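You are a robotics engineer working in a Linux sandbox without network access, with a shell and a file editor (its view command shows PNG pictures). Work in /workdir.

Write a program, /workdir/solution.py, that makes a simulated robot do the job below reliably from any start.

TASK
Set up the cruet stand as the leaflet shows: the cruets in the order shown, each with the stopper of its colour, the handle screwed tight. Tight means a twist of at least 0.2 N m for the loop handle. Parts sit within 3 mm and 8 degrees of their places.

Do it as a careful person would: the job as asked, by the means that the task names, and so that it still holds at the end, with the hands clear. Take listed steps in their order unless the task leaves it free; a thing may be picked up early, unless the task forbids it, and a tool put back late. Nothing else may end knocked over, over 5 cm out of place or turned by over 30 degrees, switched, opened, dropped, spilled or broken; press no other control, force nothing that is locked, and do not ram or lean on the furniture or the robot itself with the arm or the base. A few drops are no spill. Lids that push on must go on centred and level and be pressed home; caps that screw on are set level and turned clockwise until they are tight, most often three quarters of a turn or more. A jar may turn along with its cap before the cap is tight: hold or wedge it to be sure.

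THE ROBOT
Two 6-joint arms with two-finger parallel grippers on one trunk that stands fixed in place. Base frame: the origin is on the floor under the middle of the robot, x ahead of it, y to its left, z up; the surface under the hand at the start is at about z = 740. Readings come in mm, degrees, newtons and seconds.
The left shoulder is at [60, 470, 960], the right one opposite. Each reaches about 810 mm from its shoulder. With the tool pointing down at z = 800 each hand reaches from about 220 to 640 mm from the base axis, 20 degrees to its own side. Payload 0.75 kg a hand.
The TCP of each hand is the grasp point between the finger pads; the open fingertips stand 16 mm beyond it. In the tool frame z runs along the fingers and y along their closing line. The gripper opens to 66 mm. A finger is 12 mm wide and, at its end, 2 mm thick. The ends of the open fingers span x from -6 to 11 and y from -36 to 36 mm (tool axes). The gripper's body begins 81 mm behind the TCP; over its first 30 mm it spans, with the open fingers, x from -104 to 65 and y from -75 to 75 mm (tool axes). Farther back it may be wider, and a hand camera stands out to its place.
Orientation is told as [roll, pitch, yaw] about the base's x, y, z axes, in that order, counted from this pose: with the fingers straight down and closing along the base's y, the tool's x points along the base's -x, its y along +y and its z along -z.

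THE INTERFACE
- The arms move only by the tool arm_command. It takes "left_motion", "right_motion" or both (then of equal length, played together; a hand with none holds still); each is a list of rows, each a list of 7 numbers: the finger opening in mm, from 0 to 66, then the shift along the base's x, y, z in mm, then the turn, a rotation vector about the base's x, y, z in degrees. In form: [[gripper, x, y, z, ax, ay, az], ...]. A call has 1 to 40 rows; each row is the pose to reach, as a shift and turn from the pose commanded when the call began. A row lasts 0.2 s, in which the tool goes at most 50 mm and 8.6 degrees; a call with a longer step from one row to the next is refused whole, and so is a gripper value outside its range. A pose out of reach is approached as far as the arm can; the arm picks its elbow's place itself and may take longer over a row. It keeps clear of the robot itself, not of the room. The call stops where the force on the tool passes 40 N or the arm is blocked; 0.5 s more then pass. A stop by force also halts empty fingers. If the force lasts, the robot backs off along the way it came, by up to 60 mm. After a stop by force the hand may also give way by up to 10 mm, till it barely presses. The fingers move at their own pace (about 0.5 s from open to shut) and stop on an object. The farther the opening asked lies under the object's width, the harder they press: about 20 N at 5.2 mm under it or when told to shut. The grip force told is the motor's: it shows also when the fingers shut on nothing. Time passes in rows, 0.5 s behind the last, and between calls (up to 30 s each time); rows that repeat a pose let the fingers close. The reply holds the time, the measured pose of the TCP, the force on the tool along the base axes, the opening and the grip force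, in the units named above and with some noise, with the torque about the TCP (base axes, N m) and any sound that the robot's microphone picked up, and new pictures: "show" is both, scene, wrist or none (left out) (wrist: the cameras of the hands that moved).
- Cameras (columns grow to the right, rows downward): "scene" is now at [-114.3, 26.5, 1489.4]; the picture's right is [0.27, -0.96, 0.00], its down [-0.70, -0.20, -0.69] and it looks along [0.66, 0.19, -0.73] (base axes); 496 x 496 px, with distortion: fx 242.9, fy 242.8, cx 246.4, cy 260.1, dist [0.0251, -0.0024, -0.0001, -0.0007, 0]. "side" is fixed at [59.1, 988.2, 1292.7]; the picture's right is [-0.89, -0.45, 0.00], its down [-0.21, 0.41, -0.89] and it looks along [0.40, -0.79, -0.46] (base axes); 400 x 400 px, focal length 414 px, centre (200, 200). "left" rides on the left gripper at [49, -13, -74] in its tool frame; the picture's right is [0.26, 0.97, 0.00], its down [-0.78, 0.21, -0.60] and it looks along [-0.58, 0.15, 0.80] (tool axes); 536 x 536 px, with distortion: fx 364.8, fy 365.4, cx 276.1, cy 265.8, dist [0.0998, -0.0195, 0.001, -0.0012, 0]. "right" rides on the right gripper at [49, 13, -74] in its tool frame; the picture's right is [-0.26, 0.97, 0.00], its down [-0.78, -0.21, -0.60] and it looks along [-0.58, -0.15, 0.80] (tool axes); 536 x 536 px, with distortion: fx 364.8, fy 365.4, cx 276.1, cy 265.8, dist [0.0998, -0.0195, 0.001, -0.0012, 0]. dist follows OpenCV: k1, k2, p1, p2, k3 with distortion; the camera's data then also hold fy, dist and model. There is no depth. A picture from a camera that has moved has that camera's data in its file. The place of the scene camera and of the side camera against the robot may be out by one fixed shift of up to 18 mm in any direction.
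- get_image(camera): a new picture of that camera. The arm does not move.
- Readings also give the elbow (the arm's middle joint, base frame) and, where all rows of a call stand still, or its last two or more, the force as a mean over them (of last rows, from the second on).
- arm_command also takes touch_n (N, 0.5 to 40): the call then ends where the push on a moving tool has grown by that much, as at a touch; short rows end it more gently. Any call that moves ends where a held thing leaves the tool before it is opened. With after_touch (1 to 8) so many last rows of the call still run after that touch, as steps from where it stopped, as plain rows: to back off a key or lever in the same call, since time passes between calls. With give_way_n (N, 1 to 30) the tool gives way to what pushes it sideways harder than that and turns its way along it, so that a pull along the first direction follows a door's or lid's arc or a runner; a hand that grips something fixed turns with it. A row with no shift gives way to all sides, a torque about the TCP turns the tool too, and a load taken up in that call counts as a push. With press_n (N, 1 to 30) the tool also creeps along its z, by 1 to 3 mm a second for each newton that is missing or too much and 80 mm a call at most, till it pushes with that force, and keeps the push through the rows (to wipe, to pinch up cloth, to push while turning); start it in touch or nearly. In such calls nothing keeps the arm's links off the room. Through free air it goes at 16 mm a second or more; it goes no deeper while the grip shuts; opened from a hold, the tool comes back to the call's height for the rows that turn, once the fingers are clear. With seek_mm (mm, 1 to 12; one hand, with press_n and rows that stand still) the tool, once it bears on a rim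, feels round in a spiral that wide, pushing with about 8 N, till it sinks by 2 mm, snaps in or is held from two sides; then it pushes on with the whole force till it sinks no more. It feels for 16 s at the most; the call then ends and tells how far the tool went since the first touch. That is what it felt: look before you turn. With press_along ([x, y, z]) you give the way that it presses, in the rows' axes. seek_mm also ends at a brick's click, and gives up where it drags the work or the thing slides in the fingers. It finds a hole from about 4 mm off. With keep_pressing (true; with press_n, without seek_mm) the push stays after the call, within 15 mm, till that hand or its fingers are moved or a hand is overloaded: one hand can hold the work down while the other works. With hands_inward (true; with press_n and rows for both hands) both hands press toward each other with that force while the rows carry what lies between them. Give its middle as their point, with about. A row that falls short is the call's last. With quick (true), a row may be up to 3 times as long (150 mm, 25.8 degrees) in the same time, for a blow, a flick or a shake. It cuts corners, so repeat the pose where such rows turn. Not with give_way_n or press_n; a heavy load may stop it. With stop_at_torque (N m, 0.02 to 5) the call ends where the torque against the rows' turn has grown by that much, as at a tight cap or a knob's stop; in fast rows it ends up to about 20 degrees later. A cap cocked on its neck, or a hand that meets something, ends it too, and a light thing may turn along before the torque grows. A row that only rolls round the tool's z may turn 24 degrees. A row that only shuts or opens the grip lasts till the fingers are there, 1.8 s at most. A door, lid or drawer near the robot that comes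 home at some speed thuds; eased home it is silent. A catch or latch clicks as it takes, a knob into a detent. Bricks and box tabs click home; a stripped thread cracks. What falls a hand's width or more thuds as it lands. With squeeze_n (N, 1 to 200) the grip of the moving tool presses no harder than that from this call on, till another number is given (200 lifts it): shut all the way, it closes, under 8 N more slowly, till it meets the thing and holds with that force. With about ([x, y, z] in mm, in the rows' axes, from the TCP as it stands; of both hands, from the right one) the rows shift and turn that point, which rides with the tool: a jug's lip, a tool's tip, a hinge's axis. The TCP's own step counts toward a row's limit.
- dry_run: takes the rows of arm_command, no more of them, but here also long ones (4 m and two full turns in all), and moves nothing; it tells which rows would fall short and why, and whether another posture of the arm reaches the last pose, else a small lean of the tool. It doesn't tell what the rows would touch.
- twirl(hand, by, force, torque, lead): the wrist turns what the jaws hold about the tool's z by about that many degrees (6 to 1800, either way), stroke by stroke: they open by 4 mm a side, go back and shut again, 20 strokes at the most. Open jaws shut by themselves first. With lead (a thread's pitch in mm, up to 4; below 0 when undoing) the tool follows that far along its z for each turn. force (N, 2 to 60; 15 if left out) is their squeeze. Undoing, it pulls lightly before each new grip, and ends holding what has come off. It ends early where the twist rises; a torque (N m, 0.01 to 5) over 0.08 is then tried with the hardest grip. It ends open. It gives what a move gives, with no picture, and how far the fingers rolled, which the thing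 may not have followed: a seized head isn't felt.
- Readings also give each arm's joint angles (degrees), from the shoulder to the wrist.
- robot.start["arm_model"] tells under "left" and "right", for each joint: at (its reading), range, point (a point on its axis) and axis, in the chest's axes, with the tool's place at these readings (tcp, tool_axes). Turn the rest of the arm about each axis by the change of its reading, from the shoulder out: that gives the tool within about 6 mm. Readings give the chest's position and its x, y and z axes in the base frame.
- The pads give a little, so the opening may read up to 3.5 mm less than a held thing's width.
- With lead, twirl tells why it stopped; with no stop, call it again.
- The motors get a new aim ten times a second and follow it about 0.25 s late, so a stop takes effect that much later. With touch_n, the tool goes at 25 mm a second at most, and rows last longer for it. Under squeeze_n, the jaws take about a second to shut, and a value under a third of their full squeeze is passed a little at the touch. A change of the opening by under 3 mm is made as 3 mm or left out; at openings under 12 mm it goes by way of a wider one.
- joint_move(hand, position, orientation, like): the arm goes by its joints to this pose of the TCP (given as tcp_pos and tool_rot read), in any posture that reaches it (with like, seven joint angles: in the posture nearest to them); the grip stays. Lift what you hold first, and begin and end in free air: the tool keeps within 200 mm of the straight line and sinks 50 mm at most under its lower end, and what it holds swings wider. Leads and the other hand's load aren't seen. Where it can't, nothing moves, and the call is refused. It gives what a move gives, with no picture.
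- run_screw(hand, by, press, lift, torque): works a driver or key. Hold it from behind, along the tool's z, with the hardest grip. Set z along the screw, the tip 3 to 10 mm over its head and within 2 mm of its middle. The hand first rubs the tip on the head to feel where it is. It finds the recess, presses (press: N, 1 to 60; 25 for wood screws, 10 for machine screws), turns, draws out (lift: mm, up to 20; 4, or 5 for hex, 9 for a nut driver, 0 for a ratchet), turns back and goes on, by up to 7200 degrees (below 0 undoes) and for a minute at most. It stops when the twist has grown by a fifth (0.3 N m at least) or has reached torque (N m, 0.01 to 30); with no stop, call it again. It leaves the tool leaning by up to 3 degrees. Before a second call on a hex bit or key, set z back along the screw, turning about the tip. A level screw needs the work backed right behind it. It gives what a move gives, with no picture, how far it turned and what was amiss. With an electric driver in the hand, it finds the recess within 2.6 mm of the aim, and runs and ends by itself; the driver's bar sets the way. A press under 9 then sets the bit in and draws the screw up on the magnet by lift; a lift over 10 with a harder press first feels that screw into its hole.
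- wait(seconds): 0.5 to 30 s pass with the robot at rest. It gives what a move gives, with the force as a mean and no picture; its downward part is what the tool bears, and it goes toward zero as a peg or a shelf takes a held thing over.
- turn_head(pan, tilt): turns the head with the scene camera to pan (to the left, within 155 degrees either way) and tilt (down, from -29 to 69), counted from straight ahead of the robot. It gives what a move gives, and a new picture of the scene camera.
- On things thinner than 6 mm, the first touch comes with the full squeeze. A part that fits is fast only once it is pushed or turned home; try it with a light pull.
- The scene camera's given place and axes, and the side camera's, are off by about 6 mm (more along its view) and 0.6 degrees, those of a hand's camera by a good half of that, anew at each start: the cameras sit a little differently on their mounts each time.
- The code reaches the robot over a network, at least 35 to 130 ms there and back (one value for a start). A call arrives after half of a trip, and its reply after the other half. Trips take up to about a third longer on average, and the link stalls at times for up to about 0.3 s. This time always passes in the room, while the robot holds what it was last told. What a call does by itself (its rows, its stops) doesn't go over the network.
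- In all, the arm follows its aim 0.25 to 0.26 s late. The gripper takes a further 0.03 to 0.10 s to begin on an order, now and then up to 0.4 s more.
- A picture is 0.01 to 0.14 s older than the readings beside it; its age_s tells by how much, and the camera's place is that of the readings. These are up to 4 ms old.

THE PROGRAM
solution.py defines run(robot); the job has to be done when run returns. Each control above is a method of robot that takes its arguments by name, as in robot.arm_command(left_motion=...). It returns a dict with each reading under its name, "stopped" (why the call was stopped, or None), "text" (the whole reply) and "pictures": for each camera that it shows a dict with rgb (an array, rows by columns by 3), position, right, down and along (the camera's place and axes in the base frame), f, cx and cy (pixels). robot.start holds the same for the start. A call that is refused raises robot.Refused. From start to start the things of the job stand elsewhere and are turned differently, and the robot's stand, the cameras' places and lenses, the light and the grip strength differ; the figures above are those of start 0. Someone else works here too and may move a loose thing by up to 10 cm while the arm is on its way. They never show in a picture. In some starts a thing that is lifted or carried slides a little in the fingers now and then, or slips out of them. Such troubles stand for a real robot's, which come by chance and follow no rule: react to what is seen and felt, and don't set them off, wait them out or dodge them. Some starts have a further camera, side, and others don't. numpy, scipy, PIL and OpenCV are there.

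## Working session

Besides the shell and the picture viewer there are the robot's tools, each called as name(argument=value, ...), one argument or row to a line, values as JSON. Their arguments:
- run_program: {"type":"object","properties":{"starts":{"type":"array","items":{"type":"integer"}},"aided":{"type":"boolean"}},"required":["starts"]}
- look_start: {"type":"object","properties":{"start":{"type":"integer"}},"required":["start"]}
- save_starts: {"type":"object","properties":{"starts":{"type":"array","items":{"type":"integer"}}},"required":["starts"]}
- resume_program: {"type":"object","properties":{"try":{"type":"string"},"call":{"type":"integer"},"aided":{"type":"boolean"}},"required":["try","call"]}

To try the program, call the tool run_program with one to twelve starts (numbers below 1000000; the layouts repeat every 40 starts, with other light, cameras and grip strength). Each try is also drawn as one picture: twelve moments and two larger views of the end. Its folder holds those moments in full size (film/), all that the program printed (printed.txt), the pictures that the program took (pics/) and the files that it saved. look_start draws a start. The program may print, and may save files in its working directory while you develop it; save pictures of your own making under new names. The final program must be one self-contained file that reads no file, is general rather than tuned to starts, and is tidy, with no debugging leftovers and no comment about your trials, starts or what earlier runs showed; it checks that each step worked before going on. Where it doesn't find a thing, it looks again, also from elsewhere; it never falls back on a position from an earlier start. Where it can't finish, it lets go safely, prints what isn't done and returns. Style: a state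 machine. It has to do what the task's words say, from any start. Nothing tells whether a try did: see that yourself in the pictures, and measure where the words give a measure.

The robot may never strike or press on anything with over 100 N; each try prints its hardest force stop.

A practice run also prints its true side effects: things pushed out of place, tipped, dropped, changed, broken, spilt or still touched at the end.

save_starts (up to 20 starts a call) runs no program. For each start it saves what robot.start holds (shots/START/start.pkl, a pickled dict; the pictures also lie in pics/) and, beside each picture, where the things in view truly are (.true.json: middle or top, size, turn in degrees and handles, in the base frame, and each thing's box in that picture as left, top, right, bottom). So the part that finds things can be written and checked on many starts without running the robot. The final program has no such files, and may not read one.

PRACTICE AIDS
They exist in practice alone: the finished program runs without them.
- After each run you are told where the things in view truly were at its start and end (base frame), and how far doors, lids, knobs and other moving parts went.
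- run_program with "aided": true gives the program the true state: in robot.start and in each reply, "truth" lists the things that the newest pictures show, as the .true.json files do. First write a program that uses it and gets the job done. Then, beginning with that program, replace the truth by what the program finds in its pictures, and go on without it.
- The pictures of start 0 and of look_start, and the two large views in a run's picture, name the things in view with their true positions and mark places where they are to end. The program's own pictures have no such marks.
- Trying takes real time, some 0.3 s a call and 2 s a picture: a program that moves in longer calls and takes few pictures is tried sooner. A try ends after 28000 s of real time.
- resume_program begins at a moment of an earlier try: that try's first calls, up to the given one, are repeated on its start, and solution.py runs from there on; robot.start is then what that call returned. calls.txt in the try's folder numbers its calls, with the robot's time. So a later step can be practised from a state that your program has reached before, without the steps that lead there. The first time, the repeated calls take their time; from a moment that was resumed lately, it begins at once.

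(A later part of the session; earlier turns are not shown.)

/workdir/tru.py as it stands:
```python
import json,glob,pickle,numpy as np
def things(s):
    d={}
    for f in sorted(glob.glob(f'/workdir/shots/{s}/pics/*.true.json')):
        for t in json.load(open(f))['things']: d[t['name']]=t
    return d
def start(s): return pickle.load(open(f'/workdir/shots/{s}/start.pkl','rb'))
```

```bash
cd /workdir; cat > base0.py <<'E'
import numpy as np, pickle, cv2
from scipy.spatial.transform import Rotation as Rot
R0=np.diag([-1.,1,-1])
def rpy2R(r): return Rot.from_euler('xyz',r,degrees=True).as_matrix()@R0
def R2rpy(R): return Rot.from_matrix(R@R0).as_euler('xyz',degrees=True)
def rv(v): return Rot.from_rotvec(v,degrees=True).as_matrix()
def tov(R): return Rot.from_matrix(R).as_rotvec(degrees=True)
def ori(yaw,tilt=0,roll=0): return rv([0,0,yaw])@rv([0,-tilt,0])@R0@rv([0,0,roll])
class X:
    def __init__(s,robot):
        s.r=robot; s.last=robot.start; s.log=[('start',{},robot.start)]
        s.p={h:np.array(s.last[h+'_tcp_pos'],float) for h in('left','right')}
        s.R={h:rpy2R(s.last[h+'_tool_rot']) for h in('left','right')}
        s.g={h:s.last[h+'_gripper_width'] for h in('left','right')}
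    def call(s,name,**k):
        r=getattr(s.r,name)(**k); s.log.append((name,k,r))
        if 'left_tcp_pos' in r: s.last=r
        return r
    def move(s,h,p=None,R=None,g=None,step=30,hold=1,tag='',**k):
        p=s.p[h] if p is None else np.array(p,float); R=s.R[h] if R is None else R
        g=s.g[h] if g is None else g
        d=p-s.p[h]; v=tov(R@s.R[h].T)
        n=int(max(1,np.ceil(np.linalg.norm(d)/step),np.ceil(np.linalg.norm(v)/8)))
        rows=[[float(g),*map(float,d*i/n),*map(float,v*i/n)] for i in list(range(1,n+1))+[n]*hold]
        r=s.call('arm_command',**{h+'_motion':rows},**k)
        s.p[h]=p; s.R[h]=R; s.g[h]=g
        print(len(s.log)-1,tag,'t',r['clock'],'cmd',p.round(1),'err',(np.array(r[h+'_tcp_pos'])-p).round(1),tov(rpy2R(r[h+'_tool_rot'])@R.T).round(1),'F',r[h+'_force'],r[h+'_moment'],'w',r[h+'_gripper_width'],r[h+'_finger_force'],r['stopped'])
        return r
    def save(s): pickle.dump(s.log,open('log.pkl','wb'))
E
cat base0.py > solution.py; cat >> solution.py <<'E'
def run(robot):
    x=X(robot)
    print(robot.start.get('truth'))
    def look(h,t,dist,yaw,tilt=0,tag=''):
        R=ori(yaw,tilt); sy=-1 if h=='left' else 1
        c=np.array([49,13*sy,-74.]); a=np.array([-0.58,-0.15*sy,0.8]); dn=np.array([-0.78,-0.21*sy,-0.6])
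        a=a-0.25*dn; a/=np.linalg.norm(a)
        p=np.array(t)-R@(c+a*dist)
        return x.move(h,p,R,show='wrist',tag=tag)
    r=look('left',[309,272,790],220,0,tag='stand'); print(r['text']); print(r.keys())
    look('left',[309,272,800],140,0,tag='stand')
    look('left',[309,272,800],140,0,30,tag='stand')
    look('left',[309,272,800],140,-60,-20,tag='stand')
    look('left',[420,485,750],200,0,-20,tag='frame')
    look('left',[420,485,750],150,0,0,tag='frame')
    look('left',[420,485,750],250,0,20,tag='frame')
    look('left',[660,430,870],330,0,20,tag='leaf')
    look('left',[473,161,760],200,0,0,tag='st')
    look('left',[473,161,760],130,-20,0,tag='st')
    look('left',[473,161,760],130,-30,25,tag='st')
    x.move('left',x.p['left']+[0,0,100])
    x.move('right',x.p['right']+[0,-150,0])
    look('left',[377,88,750],170,-50,0,tag='h')
    look('left',[377,88,750],170,-110,0,tag='h')
    look('left',[397,17,790],170,-70,10,tag='c')
    r=x.call('turn_head',pan=0,tilt=55); print(r['text'])
    x.save()
E
```

```text
(no output)
```

run_program(
  starts=[0],
  aided=true,
)

```text
start 0: the program ran to its end; ended at 32 s after 17 calls; force stops 0; side effects: none; picture: runs/003_start0/film.png
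truly, at the start (base frame, mm): cruet stand middle [309.0, 272.0, 778.0], turned 158.0 degrees; ring frame middle [420.0, 485.0, 751.0], turned 85.0 degrees; pink cruet middle [403.0, -87.0, 785.0], turned 58.0 degrees; pink stopper middle [275.0, 104.0, 759.0], turned -178.0 degrees; green cruet middle [471.0, -196.0, 785.0], turned 62.0 degrees; green stopper middle [307.0, -162.0, 759.0], turned 56.0 degrees; yellow cruet middle [519.0, -19.0, 785.0], turned -21.0 degrees; yellow stopper middle [473.0, 161.0, 759.0], turned -74.0 degrees; blue cruet middle [397.0, 17.0, 785.0], turned -131.0 degrees; blue stopper middle [521.0, 56.0, 759.0], turned 54.0 degrees; loop handle middle [377.0, 88.0, 749.0], turned 31.0 degrees; drilled stopper block middle [295.0, -25.0, 752.0], turned -90.0 degrees; large tree tier middle [400.0, -340.0, 770.0], turned -79.0 degrees; candelabra leaflet middle [676.0, 1.0, 873.0], turned 90.0 degrees
truly, at the end (base frame, mm): cruet stand middle [309.0, 272.0, 778.0], turned 158.0 degrees; ring frame middle [420.0, 485.0, 751.0], turned 85.0 degrees; pink cruet middle [403.0, -87.0, 785.0], turned 58.0 degrees; pink stopper middle [275.0, 104.0, 759.0], turned -178.0 degrees; green cruet middle [471.0, -196.0, 785.0], turned 62.0 degrees; green stopper middle [307.0, -162.0, 759.0], turned 56.0 degrees; yellow cruet middle [519.0, -19.0, 785.0], turned -21.0 degrees; yellow stopper middle [473.0, 161.0, 759.0], turned -74.0 degrees; blue cruet middle [397.0, 17.0, 785.0], turned -131.0 degrees; blue stopper middle [521.0, 56.0, 759.0], turned 54.0 degrees; loop handle middle [377.0, 88.0, 749.0], turned 31.0 degrees; drilled stopper block middle [295.0, -25.0, 752.0], turned -90.0 degrees; large tree tier middle [400.0, -340.0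, 770.0], turned -79.0 degrees; candelabra leaflet middle [676.0, 1.0, 873.0], turned 90.0 degrees; medium tree tier middle [310.0, -500.0, 769.0], turned -79.0 degrees; pointed tree top middle [460.0, -500.0, 771.0], turned -79.0 degrees
.1] err [ 0.5  3.5 -0.1] [ 0.5  0.3 -0.1] F [4.1, -5.9, -2.3] [0.21, 0.0, 0.14] w 66.0 0.1 None
4 stand t 7.7 cmd [316.6 258.3 853. ] err [-3.5  2.4  3.6] [-0.7  0.7  0.5] F [-5.2, 5.0, 0.1] [-0.21, -0.14, 0.0] w 66.0 0.1 None
5 frame t 10.2 cmd [433.6 479.1 862.7] err [-3.2 -0.2  2.3] [-0.7  0.  -0.2] F [-8.9, -0.8, -0.2] [0.01, -0.26, -0.04] w 66.0 0.1 None
6 frame t 11.6 cmd [412.9 483.8 814.4] err [-5.5 -0.6 -4.9] [-0.9  1.3 -0.2] F [7.6, 0.0, -3.8] [0.01, 0.25, -0.01] w 66.0 0.3 None
7 frame t 13.2 cmd [324.6 474.3 882. ] err [-1.6  0.2  1.3] [-0.8  0.8 -0.4] F [7.2, 1.6, 0.1] [-0.02, 0.26, -0.02] w 66.0 0.0 None
8 leaf t 15.8 cmd [ 511.3  411.8 1061.1] err [-2.8  2.5  0.8] [-0.7  0.  -0.3] F [-8.1, 1.8, -4.2] [-0.09, -0.24, -0.02] w 66.0 0.1 None
9 st t 18.7 cmd [447.2 155.1 870.5] err [-3.6  4.6  0.8] [-0.3 -0.2 -0. ] F [-7.9, 7.5, -1.4] [-0.09, -0.2, -0.07] w 66.0 0.0 None
10 st t 20.1 cmd [473.6 161.5 805.9] err [-6.4  4.6 -0.6] [0.1 0.7 0.2] F [-7.2, 5.7, 1.1] [0.15, 0.19, -0.01] w 66.0 0.0 None
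11 st t 21.6 cmd [456.8 171.1 801.8] err [ -5.6   5.5 -14.5] [ 0.6  1.9 -0.1] F [7.3, -4.6, -3.8] [0.14, 0.18, 0.09] w 66.0 0.0 None
12  t 23.2 cmd [456.8 171.1 901.8] err [ -5.4   5.5 -17.4] [ 0.7  2.1 -0. ] F [0.9, 0.5, -5.3] [-0.13, -0.21, -0.03] w 66.0 0.1 None
13  t 25.0 cmd [ 331.7 -271.8 1035.3] err [ 1.9  1.1 -1. ] [-0.4  0.8  0. ] F [5.5, 4.6, 2.7] [-0.17, 0.17, 0.0] w 66.0 0.2 None
14 h t 26.9 cmd [365.3  97.2 832.8] err [-1.4  4.4  1.2] [-0.3  0.5  0.3] F [-5.7, 7.2, 1.0] [-0.14, -0.18, -0.04] w 66.0 0.1 None
15 h t 29.2 cmd [379.1 102.7 832.8] err [-4.1  2.5  1.1] [0.3 1.5 0.2] F [-5.8, 6.5, 0.9] [-0.23, -0.14, 0.03] w 66.0 0.1 None
16 c t 31.2 cmd [384.3  42.9 869.1] err [-2.4  5.8 -1.4] [ 0.2  1.4 -0.4] F [-6.0, 7.7, 0.5] [0.2, 0.12, -0.09] w 66.0 0.1 None
clock: 32.5
left_tcp_pos: [382.1, 48.3, 867.9]
left_tool_rot: [-1.2, -9.4, -70.2]
left_force: [-5.4, 7.6, 1.1]
left_moment: [0.18, 0.1, -0.06]
left_gripper_width: 66.0
left_finger_force: 0.1
left_joint angles: [51.0, 35.0, 0.0, 75.9, 4.9, 60.8, -21.4]
left_elbow: [199.0, 298.0, 1172.1]
right_tcp_pos: [333.6, -271.5, 1034.7]
right_tool_rot: [-0.6, 1.3, 0.0]
right_force: [3.9, 2.8, 1.7]
right_moment: [-0.08, 0.11, -0.02]
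right_gripper_width: 66.0
right_finger_force: 0.1
right_joint angles: [35.8, -2.9, 0.0, 98.4, 0.3, 85.9, 35.7]
right_elbow: [96.0, -444.0, 1263.0]
chest position: [-0.1, -0.1, 960.0]
chest axes: [[1.0, 0.0, 0.0], [0.0, 1.0, 0.0], [0.0, 0.0, 1.0]]
head pan, tilt: [0.0, 54.9]
```

```bash
cd /workdir; ls -R runs/003_start0 | head -70; head -c 4500 runs/003_start0/printed.txt | tail -c 2600; cat runs/003_start0/calls.txt | head -5
cat > mont.py <<'E'
import sys,cv2,numpy as np
def mont(ims,out,cols=3,size=None,labels=None):
    ims=[cv2.imread(i) if isinstance(i,str) else i for i in ims]
    if size: ims=[cv2.resize(i,(size,int(size*i.shape[0]/i.shape[1])),interpolation=cv2.INTER_CUBIC if size>i.shape[1] else cv2.INTER_AREA) for i in ims]
    H=max(i.shape[0] for i in ims);W=max(i.shape[1] for i in ims)
    rows=(len(ims)+cols-1)//cols
    M=np.zeros((rows*H,cols*W,3),np.uint8)
    for k,i in enumerate(ims):
        M[k//cols*H:k//cols*H+i.shape[0],k%cols*W:k%cols*W+i.shape[1]]=i
        if labels: cv2.putText(M,str(labels[k]),(k%cols*W+3,k//cols*H+14),0,0.45,(0,255,255),1,cv2.LINE_AA)
    cv2.imwrite(out,M,[cv2.IMWRITE_JPEG_QUALITY,92] if out.endswith('jpg') else [])
if __name__=='__main__':
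    fs=sys.argv[4:]
    mont(fs,sys.argv[1],int(sys.argv[2]),int(sys.argv[3]),[f.split('/')[-1][:-4] for f in fs])
E
```

```text
runs/003_start0:
calls.txt
film
film.png
log.pkl
pics
printed.txt
solution.py

runs/003_start0/film:
00_0s.png
01_8s.png
02_8s.png
03_13s.png
04_19s.png
05_19s.png
06_25s.png
07_25s.png
08_31s.png
09_32s.png
10_32s.png
11_32s.png

runs/003_start0/pics:
000_left.json
000_left.png
000_right.json
000_right.png
000_scene.json
000_scene.png
000_side.json
000_side.png
001_left.json
001_left.png
002_left.json
002_left.png
003_left.json
003_left.png
004_left.json
004_left.png
006_left.json
006_left.png
007_left.json
007_left.png
008_left.json
008_left.png
010_left.json
010_left.png
011_left.json
011_left.png
013_left.json
013_left.png
014_left.json
014_left.png
018_left.json
018_left.png
019_left.json
019_left.png
020_left.json
020_left.png
022_scene.json
022_scene.png
676.0, 1.0, 873.0], 'size': [420.0, 193.0, 265.0], 'yaw': 90.0, 'tilt': 0, 'foot_top_z': [740.0, 1005.0]}]
1 stand t 2.0 cmd [275.7 264.2 919. ] err [-0.3  1.1 -1.4] [ 0.4  0.7 -0.2] F [5.1, -5.0, -0.6] [0.2, 0.15, -0.01] w 66.0 0.1 None
clock: 2.0
left_tcp_pos: [275.4, 265.3, 917.6]
left_tool_rot: [0.4, 0.7, -0.2]
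left_force: [5.1, -5.0, -0.6]
left_moment: [0.2, 0.15, -0.01]
left_gripper_width: 66.0
left_finger_force: 0.1
left_joint angles: [43.4, -4.1, 0.0, 123.3, 0.2, 61.6, 43.0]
left_elbow: [88.1, 444.1, 1263.1]
right_tcp_pos: [331.7, -121.6, 1035.5]
right_tool_rot: [-0.4, 0.5, 0.0]
right_force: [-0.9, -0.7, -1.9]
right_moment: [0.19, -0.08, 0.0]
right_gripper_width: 66.0
right_finger_force: 0.1
right_joint angles: [52.0, 16.8, 0.0, 72.2, 0.2, 91.6, 51.9]
right_elbow: [149.1, -357.0, 1229.8]
left joints allow a turn about the tool's z of: [210.0, -130.0]
chest position: [-0.1, -0.1, 960.0]
chest axes: [[1.0, 0.0, 0.0], [0.0, 1.0, 0.0], [0.0, 0.0, 1.0]]
head pan, tilt: [15.9, 46.6]
dict_keys(['stopped', 'text', 'clock', 'left_tcp_pos', 'left_tool_rot', 'left_force', 'left_moment', 'left_gripper_width', 'left_finger_force', 'left_joint angles', 'left_elbow', 'right_tcp_pos', 'right_tool_rot', 'right_force', 'right_moment', 'right_gripper_width', 'right_finger_force', 'right_joint angles', 'right_elbow', "left joints allow a turn about the tool's z of", 'chest position', 'chest axes', 'head pan, tilt', 'truth', 'pictures'])
2 stand t 3.4 cmd [305.7 271.7 855.2] err [0.9 1.7 6.8] [-0.7 -0.5 -0.2] F [1.4, -1.6, 3.4] [0.17, 0.17, 0.01] w 66.0 0.0 None
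3 stand t 4.9 cmd [278.5 271.7 846.1] err [ 0.5  3.5 -0.1] [ 0.5  0.3 -0.1] F [4.1, -5.9, -2.3] [0.21, 0.0, 0.14] w 66.0 0.1 None
4 stand t 7.7 cmd [316.6 258.3 853. ] err [-3.5  2.4  3.6] [-0.7  0.7  0.5] F [-5.2, 5.0, 0.1] [-0.21, -0.14, 0.0] w 66.0 0.1 None
5 frame t 10.2 cmd [433.6 479.1 862.7] err [-3.2 -0.2  2.3] [-0.7  0.  -0.2] F [-8.9, -0.8, -0.2] [0.01, -0.26, -0.04] w 66.0 0.1 None
6 frame t 11.6 cmd [412.9 483.8 814.4] err [-5.5 -0.6 -4.9] [-0.9  1.3 -0.2] F [7.6, 0.0, -3.8] [0.01, 0.25, -0.01] w 66.0 0.3 None
7 frame t 13.2 cmd [324.6 474.3 882. ] err [-1.6  0.2  1.3] [-0.8  0.8 -0.4] F [7.2, 1.6, 0.1] [-0.02, 0.26, -0.02] w 66.0 0.0 None
8 leaf t 15.8 cmd [ 511.3  411.8 1061.1] err [-2.8  2.5  0.8] [-0.7  0.  -0.3] F [-8.1, 1.8, -4.2] [-0.09, -0.24, -0.02] w 66.0 0.1 None
9 st t 18.7 cmd [447.2 155.1 870.5] err [-3.6  4.6  0.8] [-0.3 -0.2 -0. ] F [-7.9, 7.5, -1.4] [-0.09, -0.2, -0.07] w 66.0 0.0 None
10 st t 20.1 cmd [473.6 161.5 805.9] err [-6.4  4.6 -0.6] [0.1 0.7 0.2] F [-7.2, 5.7, 1.1] [0.151 2.0 s arm_command
2 3.4 s arm_command
3 4.9 s arm_command
4 7.7 s arm_command
5 10.2 s arm_command
```

```bash
cd /workdir; P=runs/003_start0/pics; python3 mont.py v/a.jpg 3 600 $P/00[1-46-7]_left.png;  python3 mont.py v/b.jpg 3 600 $P/010_left.png $P/01[3489]_left.png $P/020_left.png
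```

```text
(no output)
```

View /workdir/v/a.jpg

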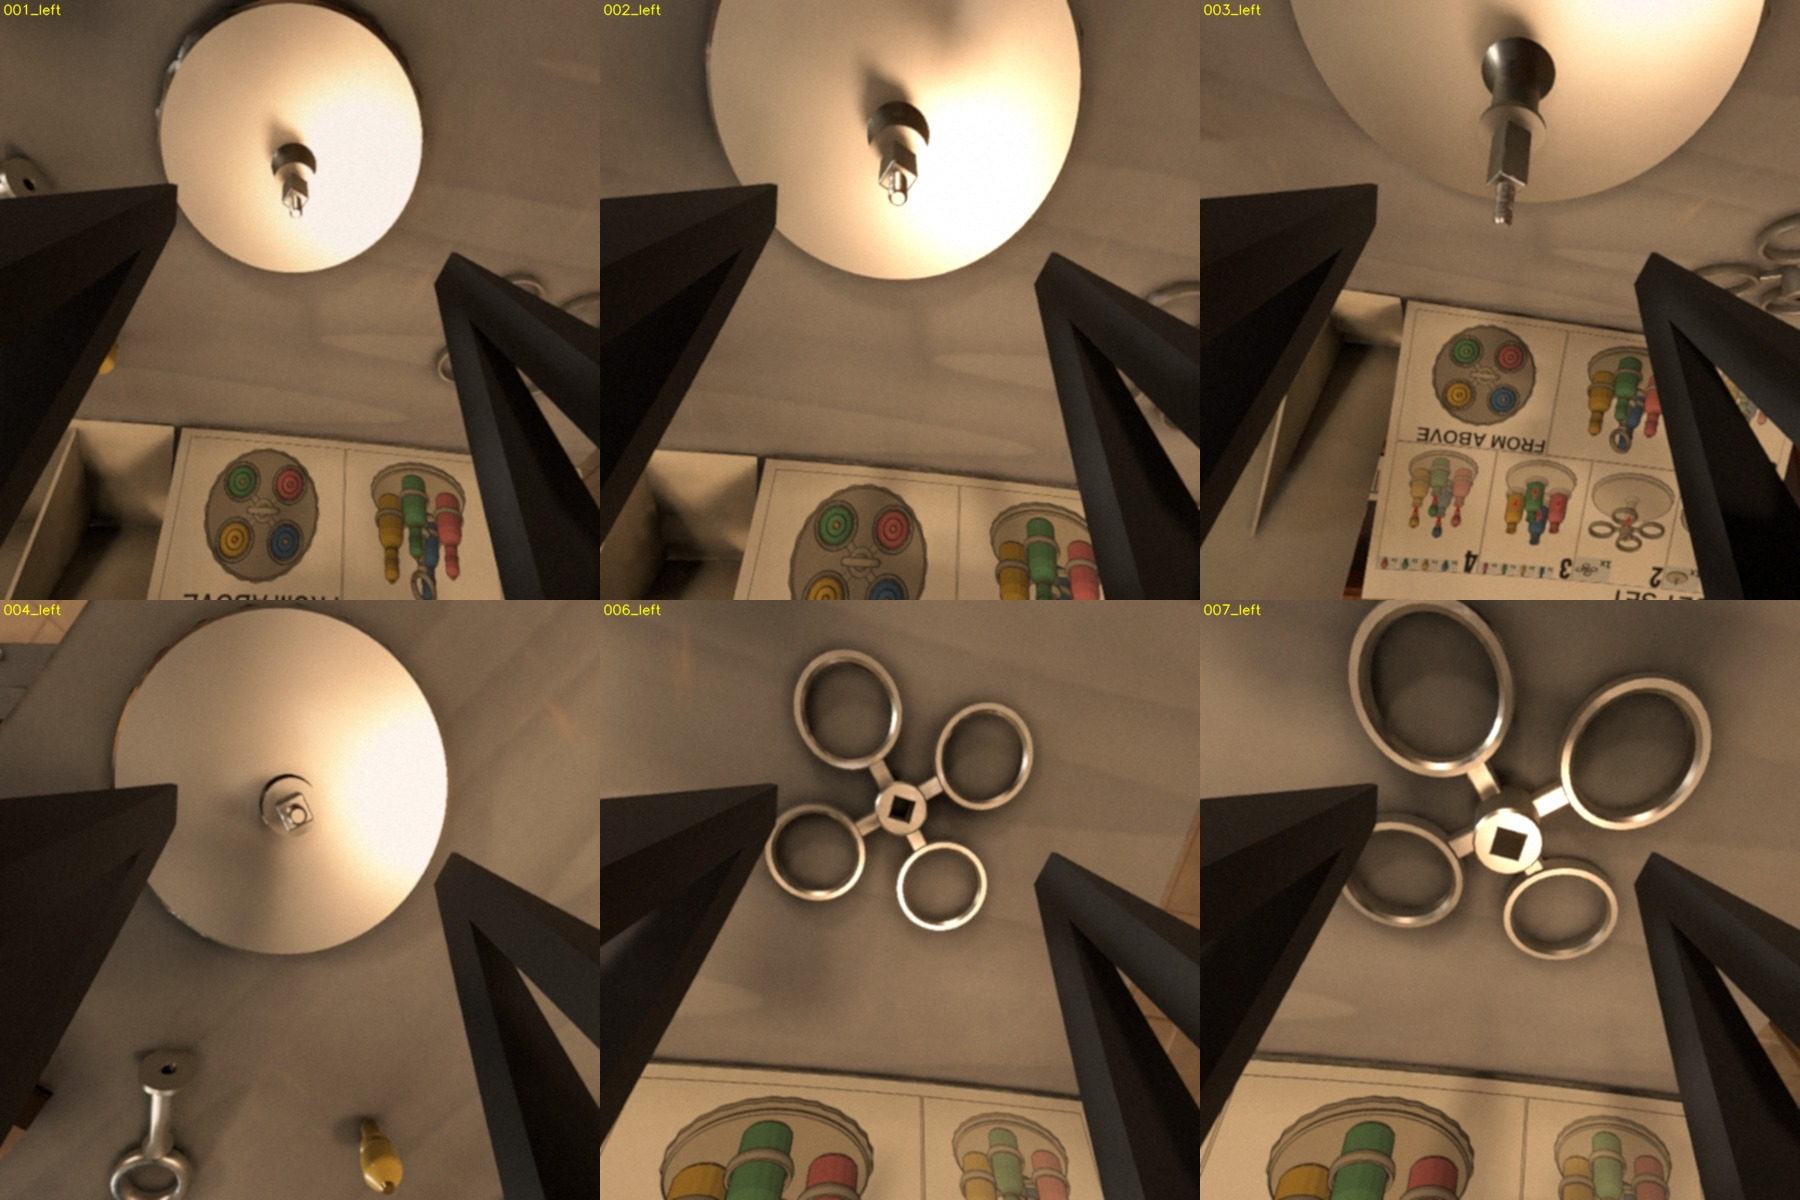

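View /workdir/v/b.jpg

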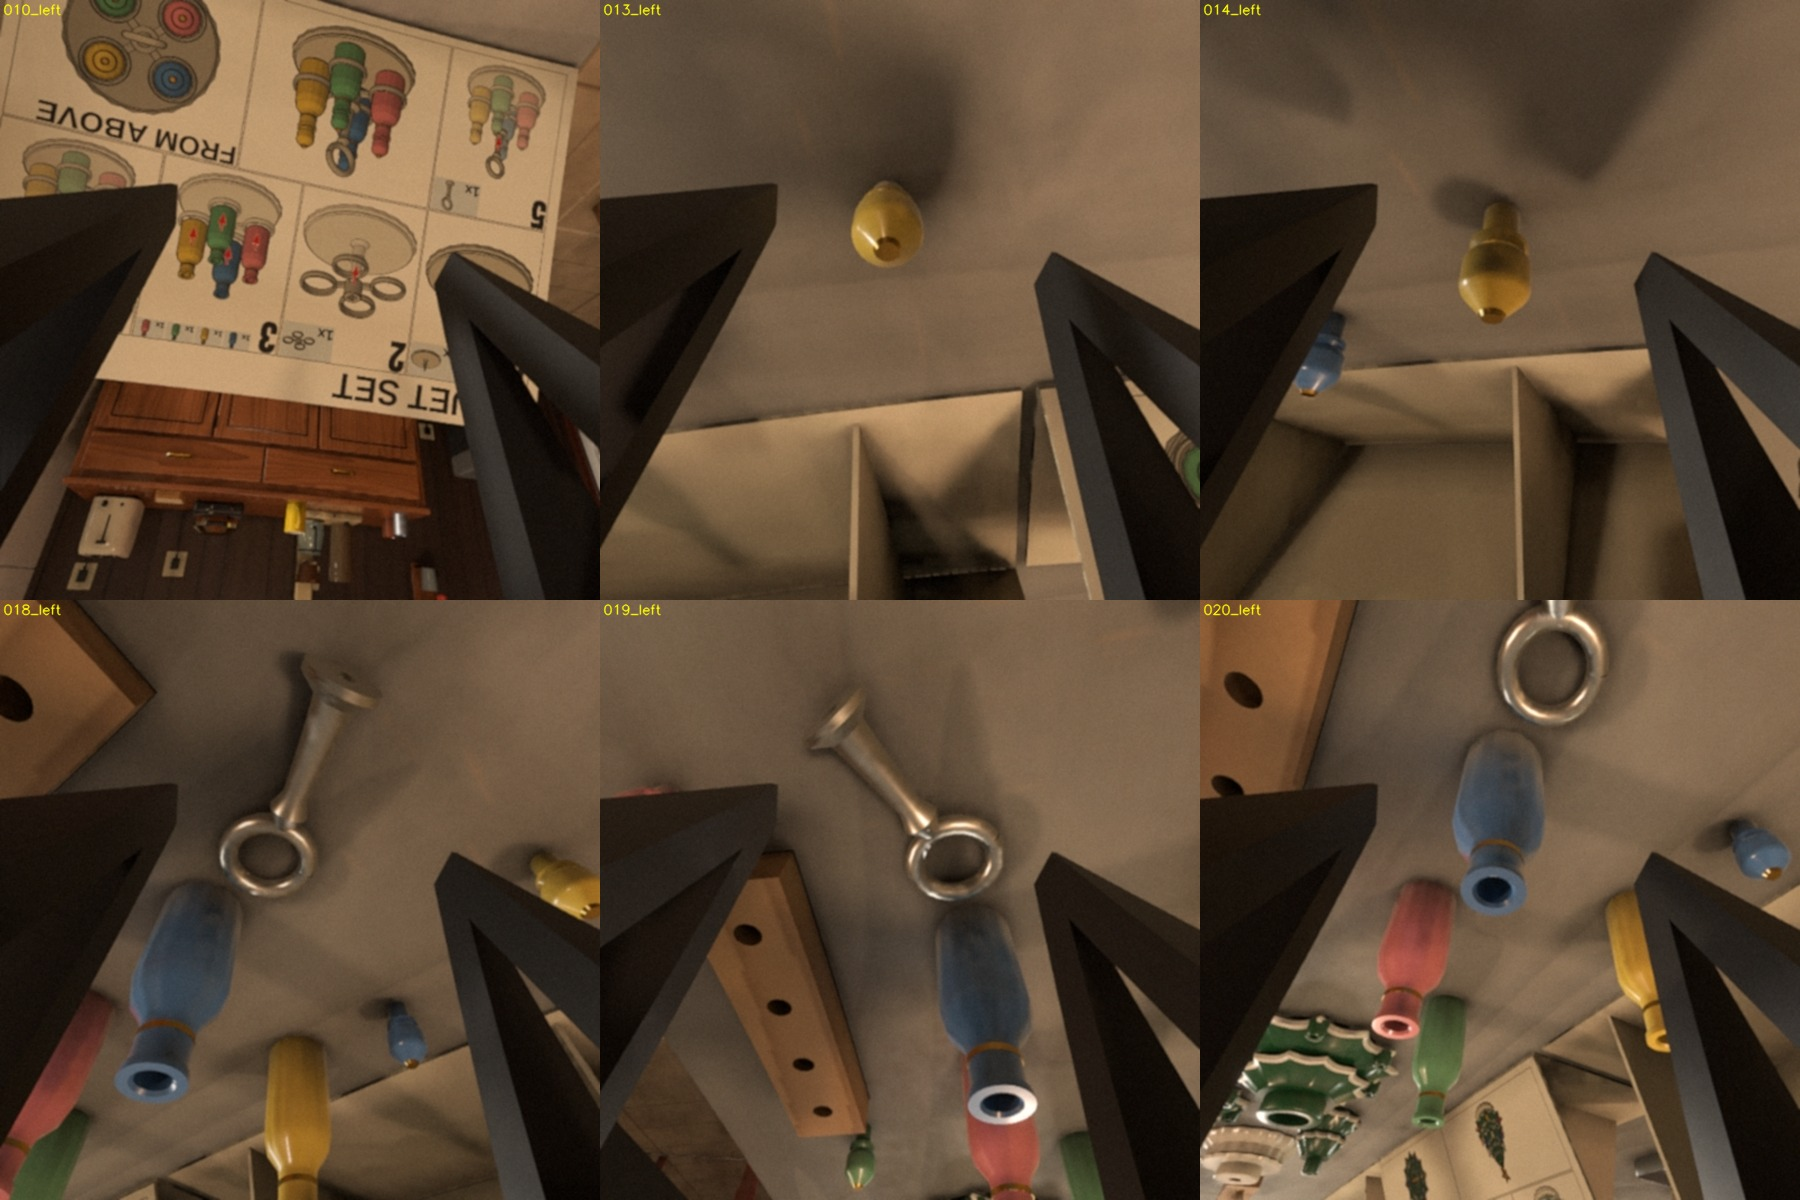

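```bash
cd /workdir; cat > kin0.py <<'E'
import numpy as np
from base0 import *
L1=np.hypot(300,60); A1=np.degrees(np.arctan2(60,300)); L2=300.; L3=199.7
SH={'left':np.array([60,470,960.]),'right':np.array([60,-470,960.])}
def Rz(a): a=np.radians(a);c,s=np.cos(a),np.sin(a);return np.array([[c,-s,0],[s,c,0],[0,0,1]])
def Ry(a): a=np.radians(a);c,s=np.cos(a),np.sin(a);return np.array([[c,0,s],[0,1,0],[-s,0,c]])
def Rx(a): a=np.radians(a);c,s=np.cos(a),np.sin(a);return np.array([[1,0,0],[0,c,-s],[0,s,c]])
T=np.array([[0,0,1.],[0,1,0],[-1,0,0]])
def fk(h,q):
    s=-1 if h=='left' else 1
    R=Rz(s*q[0])@Ry(q[1]); p=SH[h]+R@[60,0,300]
    R=R@Ry(q[2]); p=p+R@[L2,0,0]
    R=R@Rx(s*q[3])@Ry(q[4])@Rx(s*q[5])
    return p+R@[L3,0,0],R@T
def ik(h,p,R,q0):
    q=np.array(q0,float)
    for i in range(30):
        P,Q=fk(h,q); e=np.r_[p-P,tov(R@Q.T)]
        if abs(e).max()<1e-4: break
        J=np.zeros((6,6))
        for j in range(6):
            d=q.copy();d[j]+=.01;P2,Q2=fk(h,d);J[:,j]=np.r_[P2-P,tov(Q2@Q.T)]/.01
        q+=np.clip(np.linalg.solve(J.T@J+1e-6*np.eye(6),J.T@e),-10,10)
    return q
def q6(r,h): return np.array(r[h+'_joint angles'])[[0,1,3,4,5,6]]
E
python3 -c "
from kin0 import *
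np.set_printoptions(suppress=True,linewidth=150,precision=2)
log=pickle.load(open('runs/003_start0/log.pkl','rb'))
for n,k,r in log:
  for h in ['left']+(['right'] if n!='arm_command' else []):
    q=q6(r,h);p,R=fk(h,q)
    print(h,q,p-r[h+'_tcp_pos'],tov(R@rpy2R(r[h+'_tool_rot']).T),end=' ')
    if h in r.get('pictures',{}):
        c=r['pictures'][h];R=rpy2R(r[h+'_tool_rot']);print(R.T@(c['position']-r[h+'_tcp_pos']),(R.T@c['along']*100),end='')
    print()
from tru import *
for s in range(0,40,3):
    st=start(s);o=[]
    for h in ['left','right']:
        c=st['pictures'][h];R=rpy2R(st[h+'_tool_rot']);o+=[R.T@(c['position']-st[h+'_tcp_pos']),R.T@c['along'],R.T@c['right']]
    sc=st['pictures']['scene']
    print(s,*o[:4],c['f'],c['cx'],c['cy'],c['rgb'].shape[0],'|',sc['position'],sc['f'],sc['rgb'].shape[0])
"
```

```text
left [50.   6.  83.8  0.  90.9 49.9] [-318.87  379.93  -99.07] [68.98 57.9   0.01] [ 49.   -13.44 -74.48] [-57.68  15.16  80.26]
right [51.9 16.8 72.2  0.2 91.6 51.9] [-303.29 -387.36 -103.31] [-70.78  55.55  -0.04] [ 50.15  13.38 -74.16] [-57.67 -15.37  80.24]
left [ 43.4  -4.1 123.3   0.2  61.6  43. ] [-439.34  415.63   86.83] [61.8  65.45 -0.09] [ 48.87 -13.15 -74.6 ] [-57.7   15.18  80.25]
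left [ 38.4   4.5 125.5   0.4  49.2  37.8] [-489.54  387.81  159.76] [55.8  70.65 -0.06] [ 48.61 -13.19 -74.67] [-57.68  15.13  80.28]
left [ 58.6  -1.3 145.1 -53.9  31.8 104. ] [-335.29  548.5   187.9 ] [76.85 47.01 -0.04] [ 48.58 -13.27 -74.83] [-57.7   15.13  80.25]
left [ 42.5  18.8 108.   -5.   72.4 -14.8] [-399.85  366.27  193.08] [60.78 66.35  0.03] [ 48.8  -13.4  -75.03] [-57.78  15.18  80.19]
left [-1.4 25.1 95.7  0.1 79.2 -1.8] [-530.02  -13.14  151.83] [-2.3  89.96 -0.03] [ 49.2  -13.26 -74.73] [-57.7   15.16  80.26]
left [ -2.7  17.6 119.3   1.2  44.6  -3.8] [-617.72  -28.89  218.54] [-4.29 90.05 -0.03] [ 49.07 -13.14 -74.71] [-57.66  15.13  80.28]
left [ -2.1 -17.5 147.3   2.8  31.1  -4.5] [-676.17  -24.69   84.95] [-3.23 89.97 -0.06] [ 48.75 -13.47 -75.04] [-57.76  15.27  80.18]
left [ 7.9  4.8 86.1 -2.1 69.3  8.1] [-554.13   77.27 -175.58] [12.39 89.25  0.03] [ 48.58 -13.14 -74.78] [-57.62  15.11  80.32]
left [38.9 32.9 78.4  0.1 68.5 38.9] [-458.    369.92   27.79] [56.64 70.13  0.02] [ 48.54 -13.19 -74.6 ] [-57.63  15.28  80.28]
left [36.6 41.8 75.8  0.4 63.1 16.6] [-483.39  358.94   74.93] [53.72 72.31 -0.04] [ 48.75 -13.23 -74.76] [-57.72  15.24  80.22]
left [ 37.9  30.6 105.7  -7.3  21.   14.2] [-540.56  421.2   115.63] [55.34 71.11  0.03] [ 48.4  -13.16 -74.78] [-57.67  15.11  80.29]
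left [ 37.9  19.3 101.8  -4.5  36.3  11.2] [-530.29  413.28    5.1 ] [55.32 70.95  0.09] 
left [ 38.   19.2 101.7  -4.5  36.4  11.2] [-529.91  413.48    3.61] [55.38 70.9   0.02] 
left [50.2 33.4 85.4  0.7 61.4  0.2] [-388.11  466.12   81.22] [69.24 57.66  0.04] [ 48.67 -13.64 -74.58] [-57.75  15.17  80.21]
left [ 48.8  34.8  82.8   0.9  63.7 -61.5] [-394.93  451.83   76.86] [67.78 59.33 -0.14] [ 48.31 -13.18 -74.85] [-57.74  15.26  80.21]
left [ 51.   35.   75.9   4.8  60.9 -21.4] [-385.41  476.53   -5.33] [70.02 56.66 -0.12] [ 48.03 -13.32 -74.97] [-57.76  15.2   80.2 ]
left [ 51.   35.   75.9   4.9  60.8 -21.4] [-385.79  476.69   -5.89] [69.98 56.76  0.02] 
right [35.8 -2.9 98.4  0.3 85.9 35.7] [-423.16 -305.08  -65.79] [-52.58  73.03   0.03] 
0 [ 49.   -13.44 -74.48] [-0.58  0.15  0.8 ] [0.25 0.97 0.  ] [ 50.15  13.38 -74.16] 364.8 276.1 265.8 536 | [-114.3   26.5 1489.4] 242.9 496
3 [ 48.13 -13.04 -74.57] [-0.58  0.15  0.8 ] [ 0.26  0.97 -0.  ] [ 48.53  11.15 -74.3 ] 364.8 276.1 265.8 536 | [-124.6   -9.1 1473. ] 189.8 496
6 [ 48.62 -13.35 -74.58] [-0.58  0.15  0.8 ] [ 0.25  0.97 -0.  ] [ 49.62  12.72 -74.19] 364.8 276.1 265.8 536 | [-125.8   16.5 1473. ] 224.8 496
9 [ 48.87 -13.02 -74.58] [-0.58  0.15  0.8 ] [0.26 0.97 0.  ] [ 49.16  12.81 -74.08] 364.8 276.1 265.8 536 | [-107.9   -1.  1493.6] 238.3 496
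12 [ 48.9  -12.57 -74.45] [-0.58  0.15  0.8 ] [ 0.26  0.97 -0.  ] [ 48.09  14.41 -74.22] 364.8 276.1 265.8 536 | [-122.1   11.9 1475.9] 260.5 496
15 [ 48.88 -12.52 -74.53] [-0.58  0.15  0.8 ] [0.26 0.97 0.  ] [ 47.99  14.02 -74.2 ] 364.8 276.1 265.8 536 | [-129.5   -8.5 1468.4] 249.4 496
18 [ 48.6  -13.07 -74.63] [-0.58  0.15  0.8 ] [0.26 0.97 0.  ] [ 49.92  12.34 -74.2 ] 364.8 276.1 265.8 536 | [-111.2  -20.2 1491.6] 214.2 496
21 [ 48.76 -12.2  -74.73] [-0.57  0.15  0.8 ] [0.26 0.97 0.  ] [ 47.12  13.95 -74.3 ] 364.8 276.1 265.8 536 | [-106.1   -9.1 1497.3] 239.2 496
24 [ 48.13 -12.97 -74.55] [-0.58  0.15  0.8 ] [0.26 0.97 0.  ] [ 49.15  11.98 -73.86] 364.8 276.1 265.8 536 | [-129.    -1.4 1468.4] 258.0 496
27 [ 48.93 -13.   -74.72] [-0.58  0.15  0.8 ] [ 0.26  0.97 -0.  ] [ 48.49  14.26 -73.97] 364.8 276.1 265.8 536 | [-125.1   -4.2 1472.2] 213.1 496
30 [ 48.51 -12.46 -73.57] [-0.58  0.15  0.8 ] [ 0.26  0.97 -0.  ] [ 48.22  13.82 -74.41] 364.8 276.1 265.8 536 | [-110.9    0.5 1489.1] 247.5 496
33 [ 49.3 -13.1 -74.8] [-0.58  0.15  0.8 ] [0.26 0.97 0.  ] [ 48.65  14.41 -74.15] 364.8 276.1 265.8 536 | [-110.8   12.4 1490.5] 230.2 496
36 [ 47.89 -12.59 -74.71] [-0.58  0.15  0.8 ] [0.25 0.97 0.  ] [ 47.72  12.15 -73.98] 364.8 276.1 265.8 536 | [-132.9    3.3 1465.1] 220.7 496
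39 [ 48.09 -13.25 -75.02] [-0.58  0.15  0.8 ] [0.26 0.97 0.  ] [ 49.42  11.52 -74.38] 364.8 276.1 265.8 536 | [-130.2    2.9 1467.4] 248.3 496
```

```bash
cd /workdir; sed -i 's/R=R@Ry(q\[2\]); p/R=R@Ry(q[2]-90); p/' kin0.py
python3 -c "
from kin0 import *
np.set_printoptions(suppress=True,linewidth=150,precision=2)
log=pickle.load(open('runs/003_start0/log.pkl','rb'))
for n,k,r in log[::3]:
  for h in ['left','right']:
    q=q6(r,h);p,R=fk(h,q)
    print(h,q,p-r[h+'_tcp_pos'],tov(R@rpy2R(r[h+'_tool_rot']).T))
"
(cat base0.py; grep -v '^from base0' kin0.py) > solution.py; cat >> solution.py <<'E'
def run(robot):
    x=X(robot); rng=np.random.default_rng(1); D=[]
    def mv(h,p,R,tag,**k):
        r=x.move(h,p,R,tag=tag,**k)
        qm=ik(h,np.array(r[h+'_tcp_pos']),rpy2R(r[h+'_tool_rot']),q6(r,h)); qc=ik(h,x.p[h],x.R[h],qm)
        D.append((h,tag,qc,qm,q6(r,h),r[h+'_force'],r[h+'_moment'],r['clock']))
    for h,s in(('left',1),('right',-1)):
        x.move('right' if h=='left' else 'left',[300,-s*400,1000])
        for p,yaw,tilt in(([400,150*s,900],-40*s,15),([460,40*s,900],-45*s,25),([380,380*s,900],0,0)):
            mv(h,p,ori(yaw,tilt),'big')
            mv(h,None,None,'wait',hold=10)
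            q0=D[-1][2].copy()
            for d in [0.3,0.6,0.9,1.2,1.5,1.8,1.5,1.2,.9,.6,.3,0,-.3,-.6,-.9,-1.2,-1.5,-1.2,-.9,-.6,-.3,0]:
                p,R=fk(h,q0+d*np.array([1,1,1,2,2,2]))
                mv(h,p,R,'step',hold=0)
        for i in range(12):
            az=rng.uniform(-55,0)*s; r=rng.uniform(330,560); p=SH[h]+[r*np.cos(np.radians(az)),r*np.sin(np.radians(az)),rng.uniform(-70,0)]
            p[0]=min(p[0],480)
            mv(h,p,ori(az+rng.uniform(-30,30),rng.uniform(-10,30),rng.uniform(-40,40)),'rand')
    pickle.dump(D,open('D.pkl','wb'))
E
```

```text
left [50.   6.  83.8  0.  90.9 49.9] [ 0.08 -0.18 -0.15] [0.04 0.05 0.  ]
right [51.9 16.8 72.2  0.2 91.6 51.9] [0.49 0.06 0.1 ] [0.05 0.03 0.  ]
left [ 58.6  -1.3 145.1 -53.9  31.8 104. ] [-0.25 -0.38 -0.38] [ 0.06  0.07 -0.08]
right [52.  16.9 72.1  0.2 91.7 51.9] [ 0.06  0.34 -0.45] [-0.03  0.09  0.  ]
left [ -2.7  17.6 119.3   1.2  44.6  -3.8] [ 0.03  0.24 -0.34] [-0.02  0.15 -0.05]
right [52.  16.9 72.1  0.1 91.7 51.9] [ 0.43  0.02 -0.65] [-0.09  0.01  0.  ]
left [38.9 32.9 78.4  0.1 68.5 38.9] [ 0.29  0.13 -0.68] [0.1  0.1  0.04]
right [52.  16.9 72.   0.1 91.8 51.9] [ 0.42  0.11 -0.12] [0.01 0.01 0.  ]
left [ 37.9  19.3 101.8  -4.5  36.3  11.2] [ 0.63 -0.03 -0.1 ] [-0.03 -0.01  0.1 ]
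right [52.  16.9 72.   0.1 91.8 51.9] [ 0.52  0.11 -0.12] [0.01 0.01 0.  ]
left [ 48.8  34.8  82.8   0.9  63.7 -61.5] [ 0.26  0.42 -0.42] [ 0.12 -0.02 -0.09]
right [35.8 -2.9 98.3  0.3 86.  35.7] [0.26 0.17 0.18] [0.03 0.01 0.07]
```

run_program(
  starts=[1],
)

```text
start 1: the program ran to its end; ended at 192 s after 170 calls; force stops 0; side effects: none; picture: runs/004_start1/film.png
truly, at the start (base frame, mm): cruet stand middle [568.0, 199.0, 778.0], turned 105.0 degrees; ring frame middle [553.0, 413.0, 751.0], turned -153.0 degrees; pink cruet middle [415.0, -117.0, 785.0], turned -141.0 degrees; pink stopper middle [429.0, 179.0, 759.0], turned 169.0 degrees; green cruet middle [658.0, -130.0, 785.0], turned 110.0 degrees; green stopper middle [405.0, 93.0, 759.0], turned -111.0 degrees; yellow cruet middle [398.0, -206.0, 785.0], turned 20.0 degrees; yellow stopper middle [608.0, -201.0, 759.0], turned -135.0 degrees; blue cruet middle [571.0, 53.0, 785.0], turned 170.0 degrees; blue stopper middle [554.0, -150.0, 750.0], turned -91.0 degrees; loop handle middle [385.0, 323.0, 749.0], turned 15.0 degrees; drilled stopper block middle [502.0, -73.0, 752.0], turned -89.0 degrees
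truly, at the end (base frame, mm): cruet stand middle [568.0, 199.0, 778.0], turned 105.0 degrees; ring frame middle [553.0, 413.0, 751.0], turned -153.0 degrees; pink cruet middle [415.0, -117.0, 785.0], turned -141.0 degrees; pink stopper middle [429.0, 179.0, 759.0], turned 169.0 degrees; green cruet middle [658.0, -130.0, 785.0], turned 110.0 degrees; green stopper middle [405.0, 93.0, 759.0], turned -111.0 degrees; yellow cruet middle [398.0, -206.0, 785.0], turned 20.0 degrees; yellow stopper middle [608.0, -201.0, 759.0], turned -135.0 degrees; blue cruet middle [571.0, 53.0, 785.0], turned 170.0 degrees; blue stopper middle [554.0, -150.0, 750.0], turned -91.0 degrees; loop handle middle [385.0, 323.0, 749.0], turned 15.0 degrees; large tree tier middle [550.0, -390.0, 770.0], turned -79.0 degrees; medium tree tier middle [460.0, -550.0, 769.0], turned -79.0 degrees; pointed tree top middle [610.0, -550.0, 771.0], turned -79.0 degrees; drilled stopper block middle [502.0, -73.0, 752.0], turned -89.0 degrees; tree leaflet middle [824.0, -481.0, 873.0], turned -90.0 degrees
 -3.8] [-0.01, 0.15, -0.04] w 66.0 0.0 None
153 step t 160.2 cmd [ 404.8 -391.6  916.8] err [-7.8 -0.8 -5.9] [0.6 2.2 0.1] F [0.3, 0.7, -3.3] [0.01, 0.18, -0.06] w 66.0 0.0 None
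154 step t 160.9 cmd [ 399.9 -389.2  913.2] err [-3.6 -3.5 -2. ] [0.4 1.2 0.2] F [2.1, 0.9, -3.4] [-0.01, -0.19, 0.05] w 66.0 0.0 None
155 step t 161.7 cmd [ 395.  -386.9  909.7] err [-1.5 -1.7  1.4] [0.7 0.5 0.3] F [5.2, 0.6, -1.8] [0.05, -0.16, 0.0] w 66.0 0.0 None
156 step t 162.4 cmd [ 390.  -384.5  906.4] err [-0.2 -1.9  3.5] [ 0.7 -0.1 -0. ] F [5.4, 0.8, -0.1] [0.0, -0.16, 0.06] w 66.0 0.1 None
157 step t 163.4 cmd [ 385.  -382.3  903.1] err [-0.  -1.7  4.7] [ 0.7 -0.5  0.2] F [3.1, 0.0, 1.5] [-0.03, -0.07, 0.04] w 66.0 0.1 None
158 step t 164.1 cmd [ 380. -380.  900.] err [-0.3 -1.9  6.4] [ 0.8 -0.6  0.3] F [0.6, 0.3, 1.2] [-0.02, -0.17, 0.03] w 66.0 0.1 None
159 rand t 166.5 cmd [ 480.  -426.9  931.3] err [-5.4  0.8  3.1] [-0.2 -0.3  0.4] F [-6.8, -2.1, 0.2] [0.01, 0.15, -0.04] w 66.0 0.0 None
160 rand t 169.2 cmd [ 480.  -381.7  936.2] err [-4.1 -3.  -6.4] [ 0.5  1.8 -0.2] F [3.1, 0.4, -2.4] [-0.08, 0.03, 0.02] w 66.0 0.1 None
161 rand t 170.6 cmd [ 399.9 -414.5  947.8] err [ 1.2 -0.5 -2. ] [0.5 1.1 0.7] F [7.6, 1.8, -1.5] [0.02, -0.19, 0.03] w 66.0 0.1 None
162 rand t 171.9 cmd [ 414.9 -361.7  917.7] err [-3.6 -1.7  5.5] [ 0.6 -0.2  0.3] F [-7.2, -3.1, -1.5] [0.01, -0.08, 0.08] w 66.0 0.1 None
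163 rand t 174.7 cmd [ 370.9 -110.1  916.6] err [-3.6 -7.6  2.5] [0.3 1.4 0.1] F [-4.8, -5.8, -0.8] [-0.05, 0.0, -0.01] w 66.0 0.0 None
164 rand t 177.6 cmd [ 480.  -409.6  946.7] err [-1.7 -0.9  3.5] [1.2 0.6 0.4] F [-6.0, -0.2, 0.1] [0.04, -0.05, 0.05] w 66.0 0.0 None
165 rand t 180.2 cmd [ 445.9 -468.6  908. ] err [ 1.3 -0.4  8.4] [-0.2 -1.4  0.7] F [0.0, 0.7, 3.0] [-0.06, -0.13, 0.06] w 66.0 0.1 None
166 rand t 182.6 cmd [ 404.6 -367.2  916.3] err [-0.7 -2.6 -2.2] [ 0.5  1.5 -0.1] F [8.1, 0.9, -0.3] [-0.01, 0.21, -0.04] w 66.0 0.1 None
167 rand t 184.3 cmd [ 480.  -267.8  940.9] err [-1.  -5.6  4.7] [ 0.8  0.4 -0.2] F [-7.9, -3.7, -1.5] [0.06, -0.15, 0.0] w 66.0 0.0 None
168 rand t 186.5 cmd [ 307.3 -185.8  909.9] err [-0.1 -6.5 -5.3] [-0.2  1.2  0. ] F [5.9, 5.7, -1.1] [-0.17, 0.08, 0.05] w 66.0 0.0 None
169 rand t 189.4 cmd [ 480.  -456.2  945.4] err [-4.8 -0.4  3.9] [ 0.6 -0.3  0.5] F [-5.4, -0.3, -0.4] [-0.08, 0.03, 0.04] w 66.0 0.0 None
170 rand t 191.8 cmd [ 480.  -339.3  895.4] err [-2.9 -2.5  3.1] [ 1.3  0.9 -0.5] F [-7.4, -3.8, 0.0] [0.04, -0.12, -0.04] w 66.0 0.1 None
```

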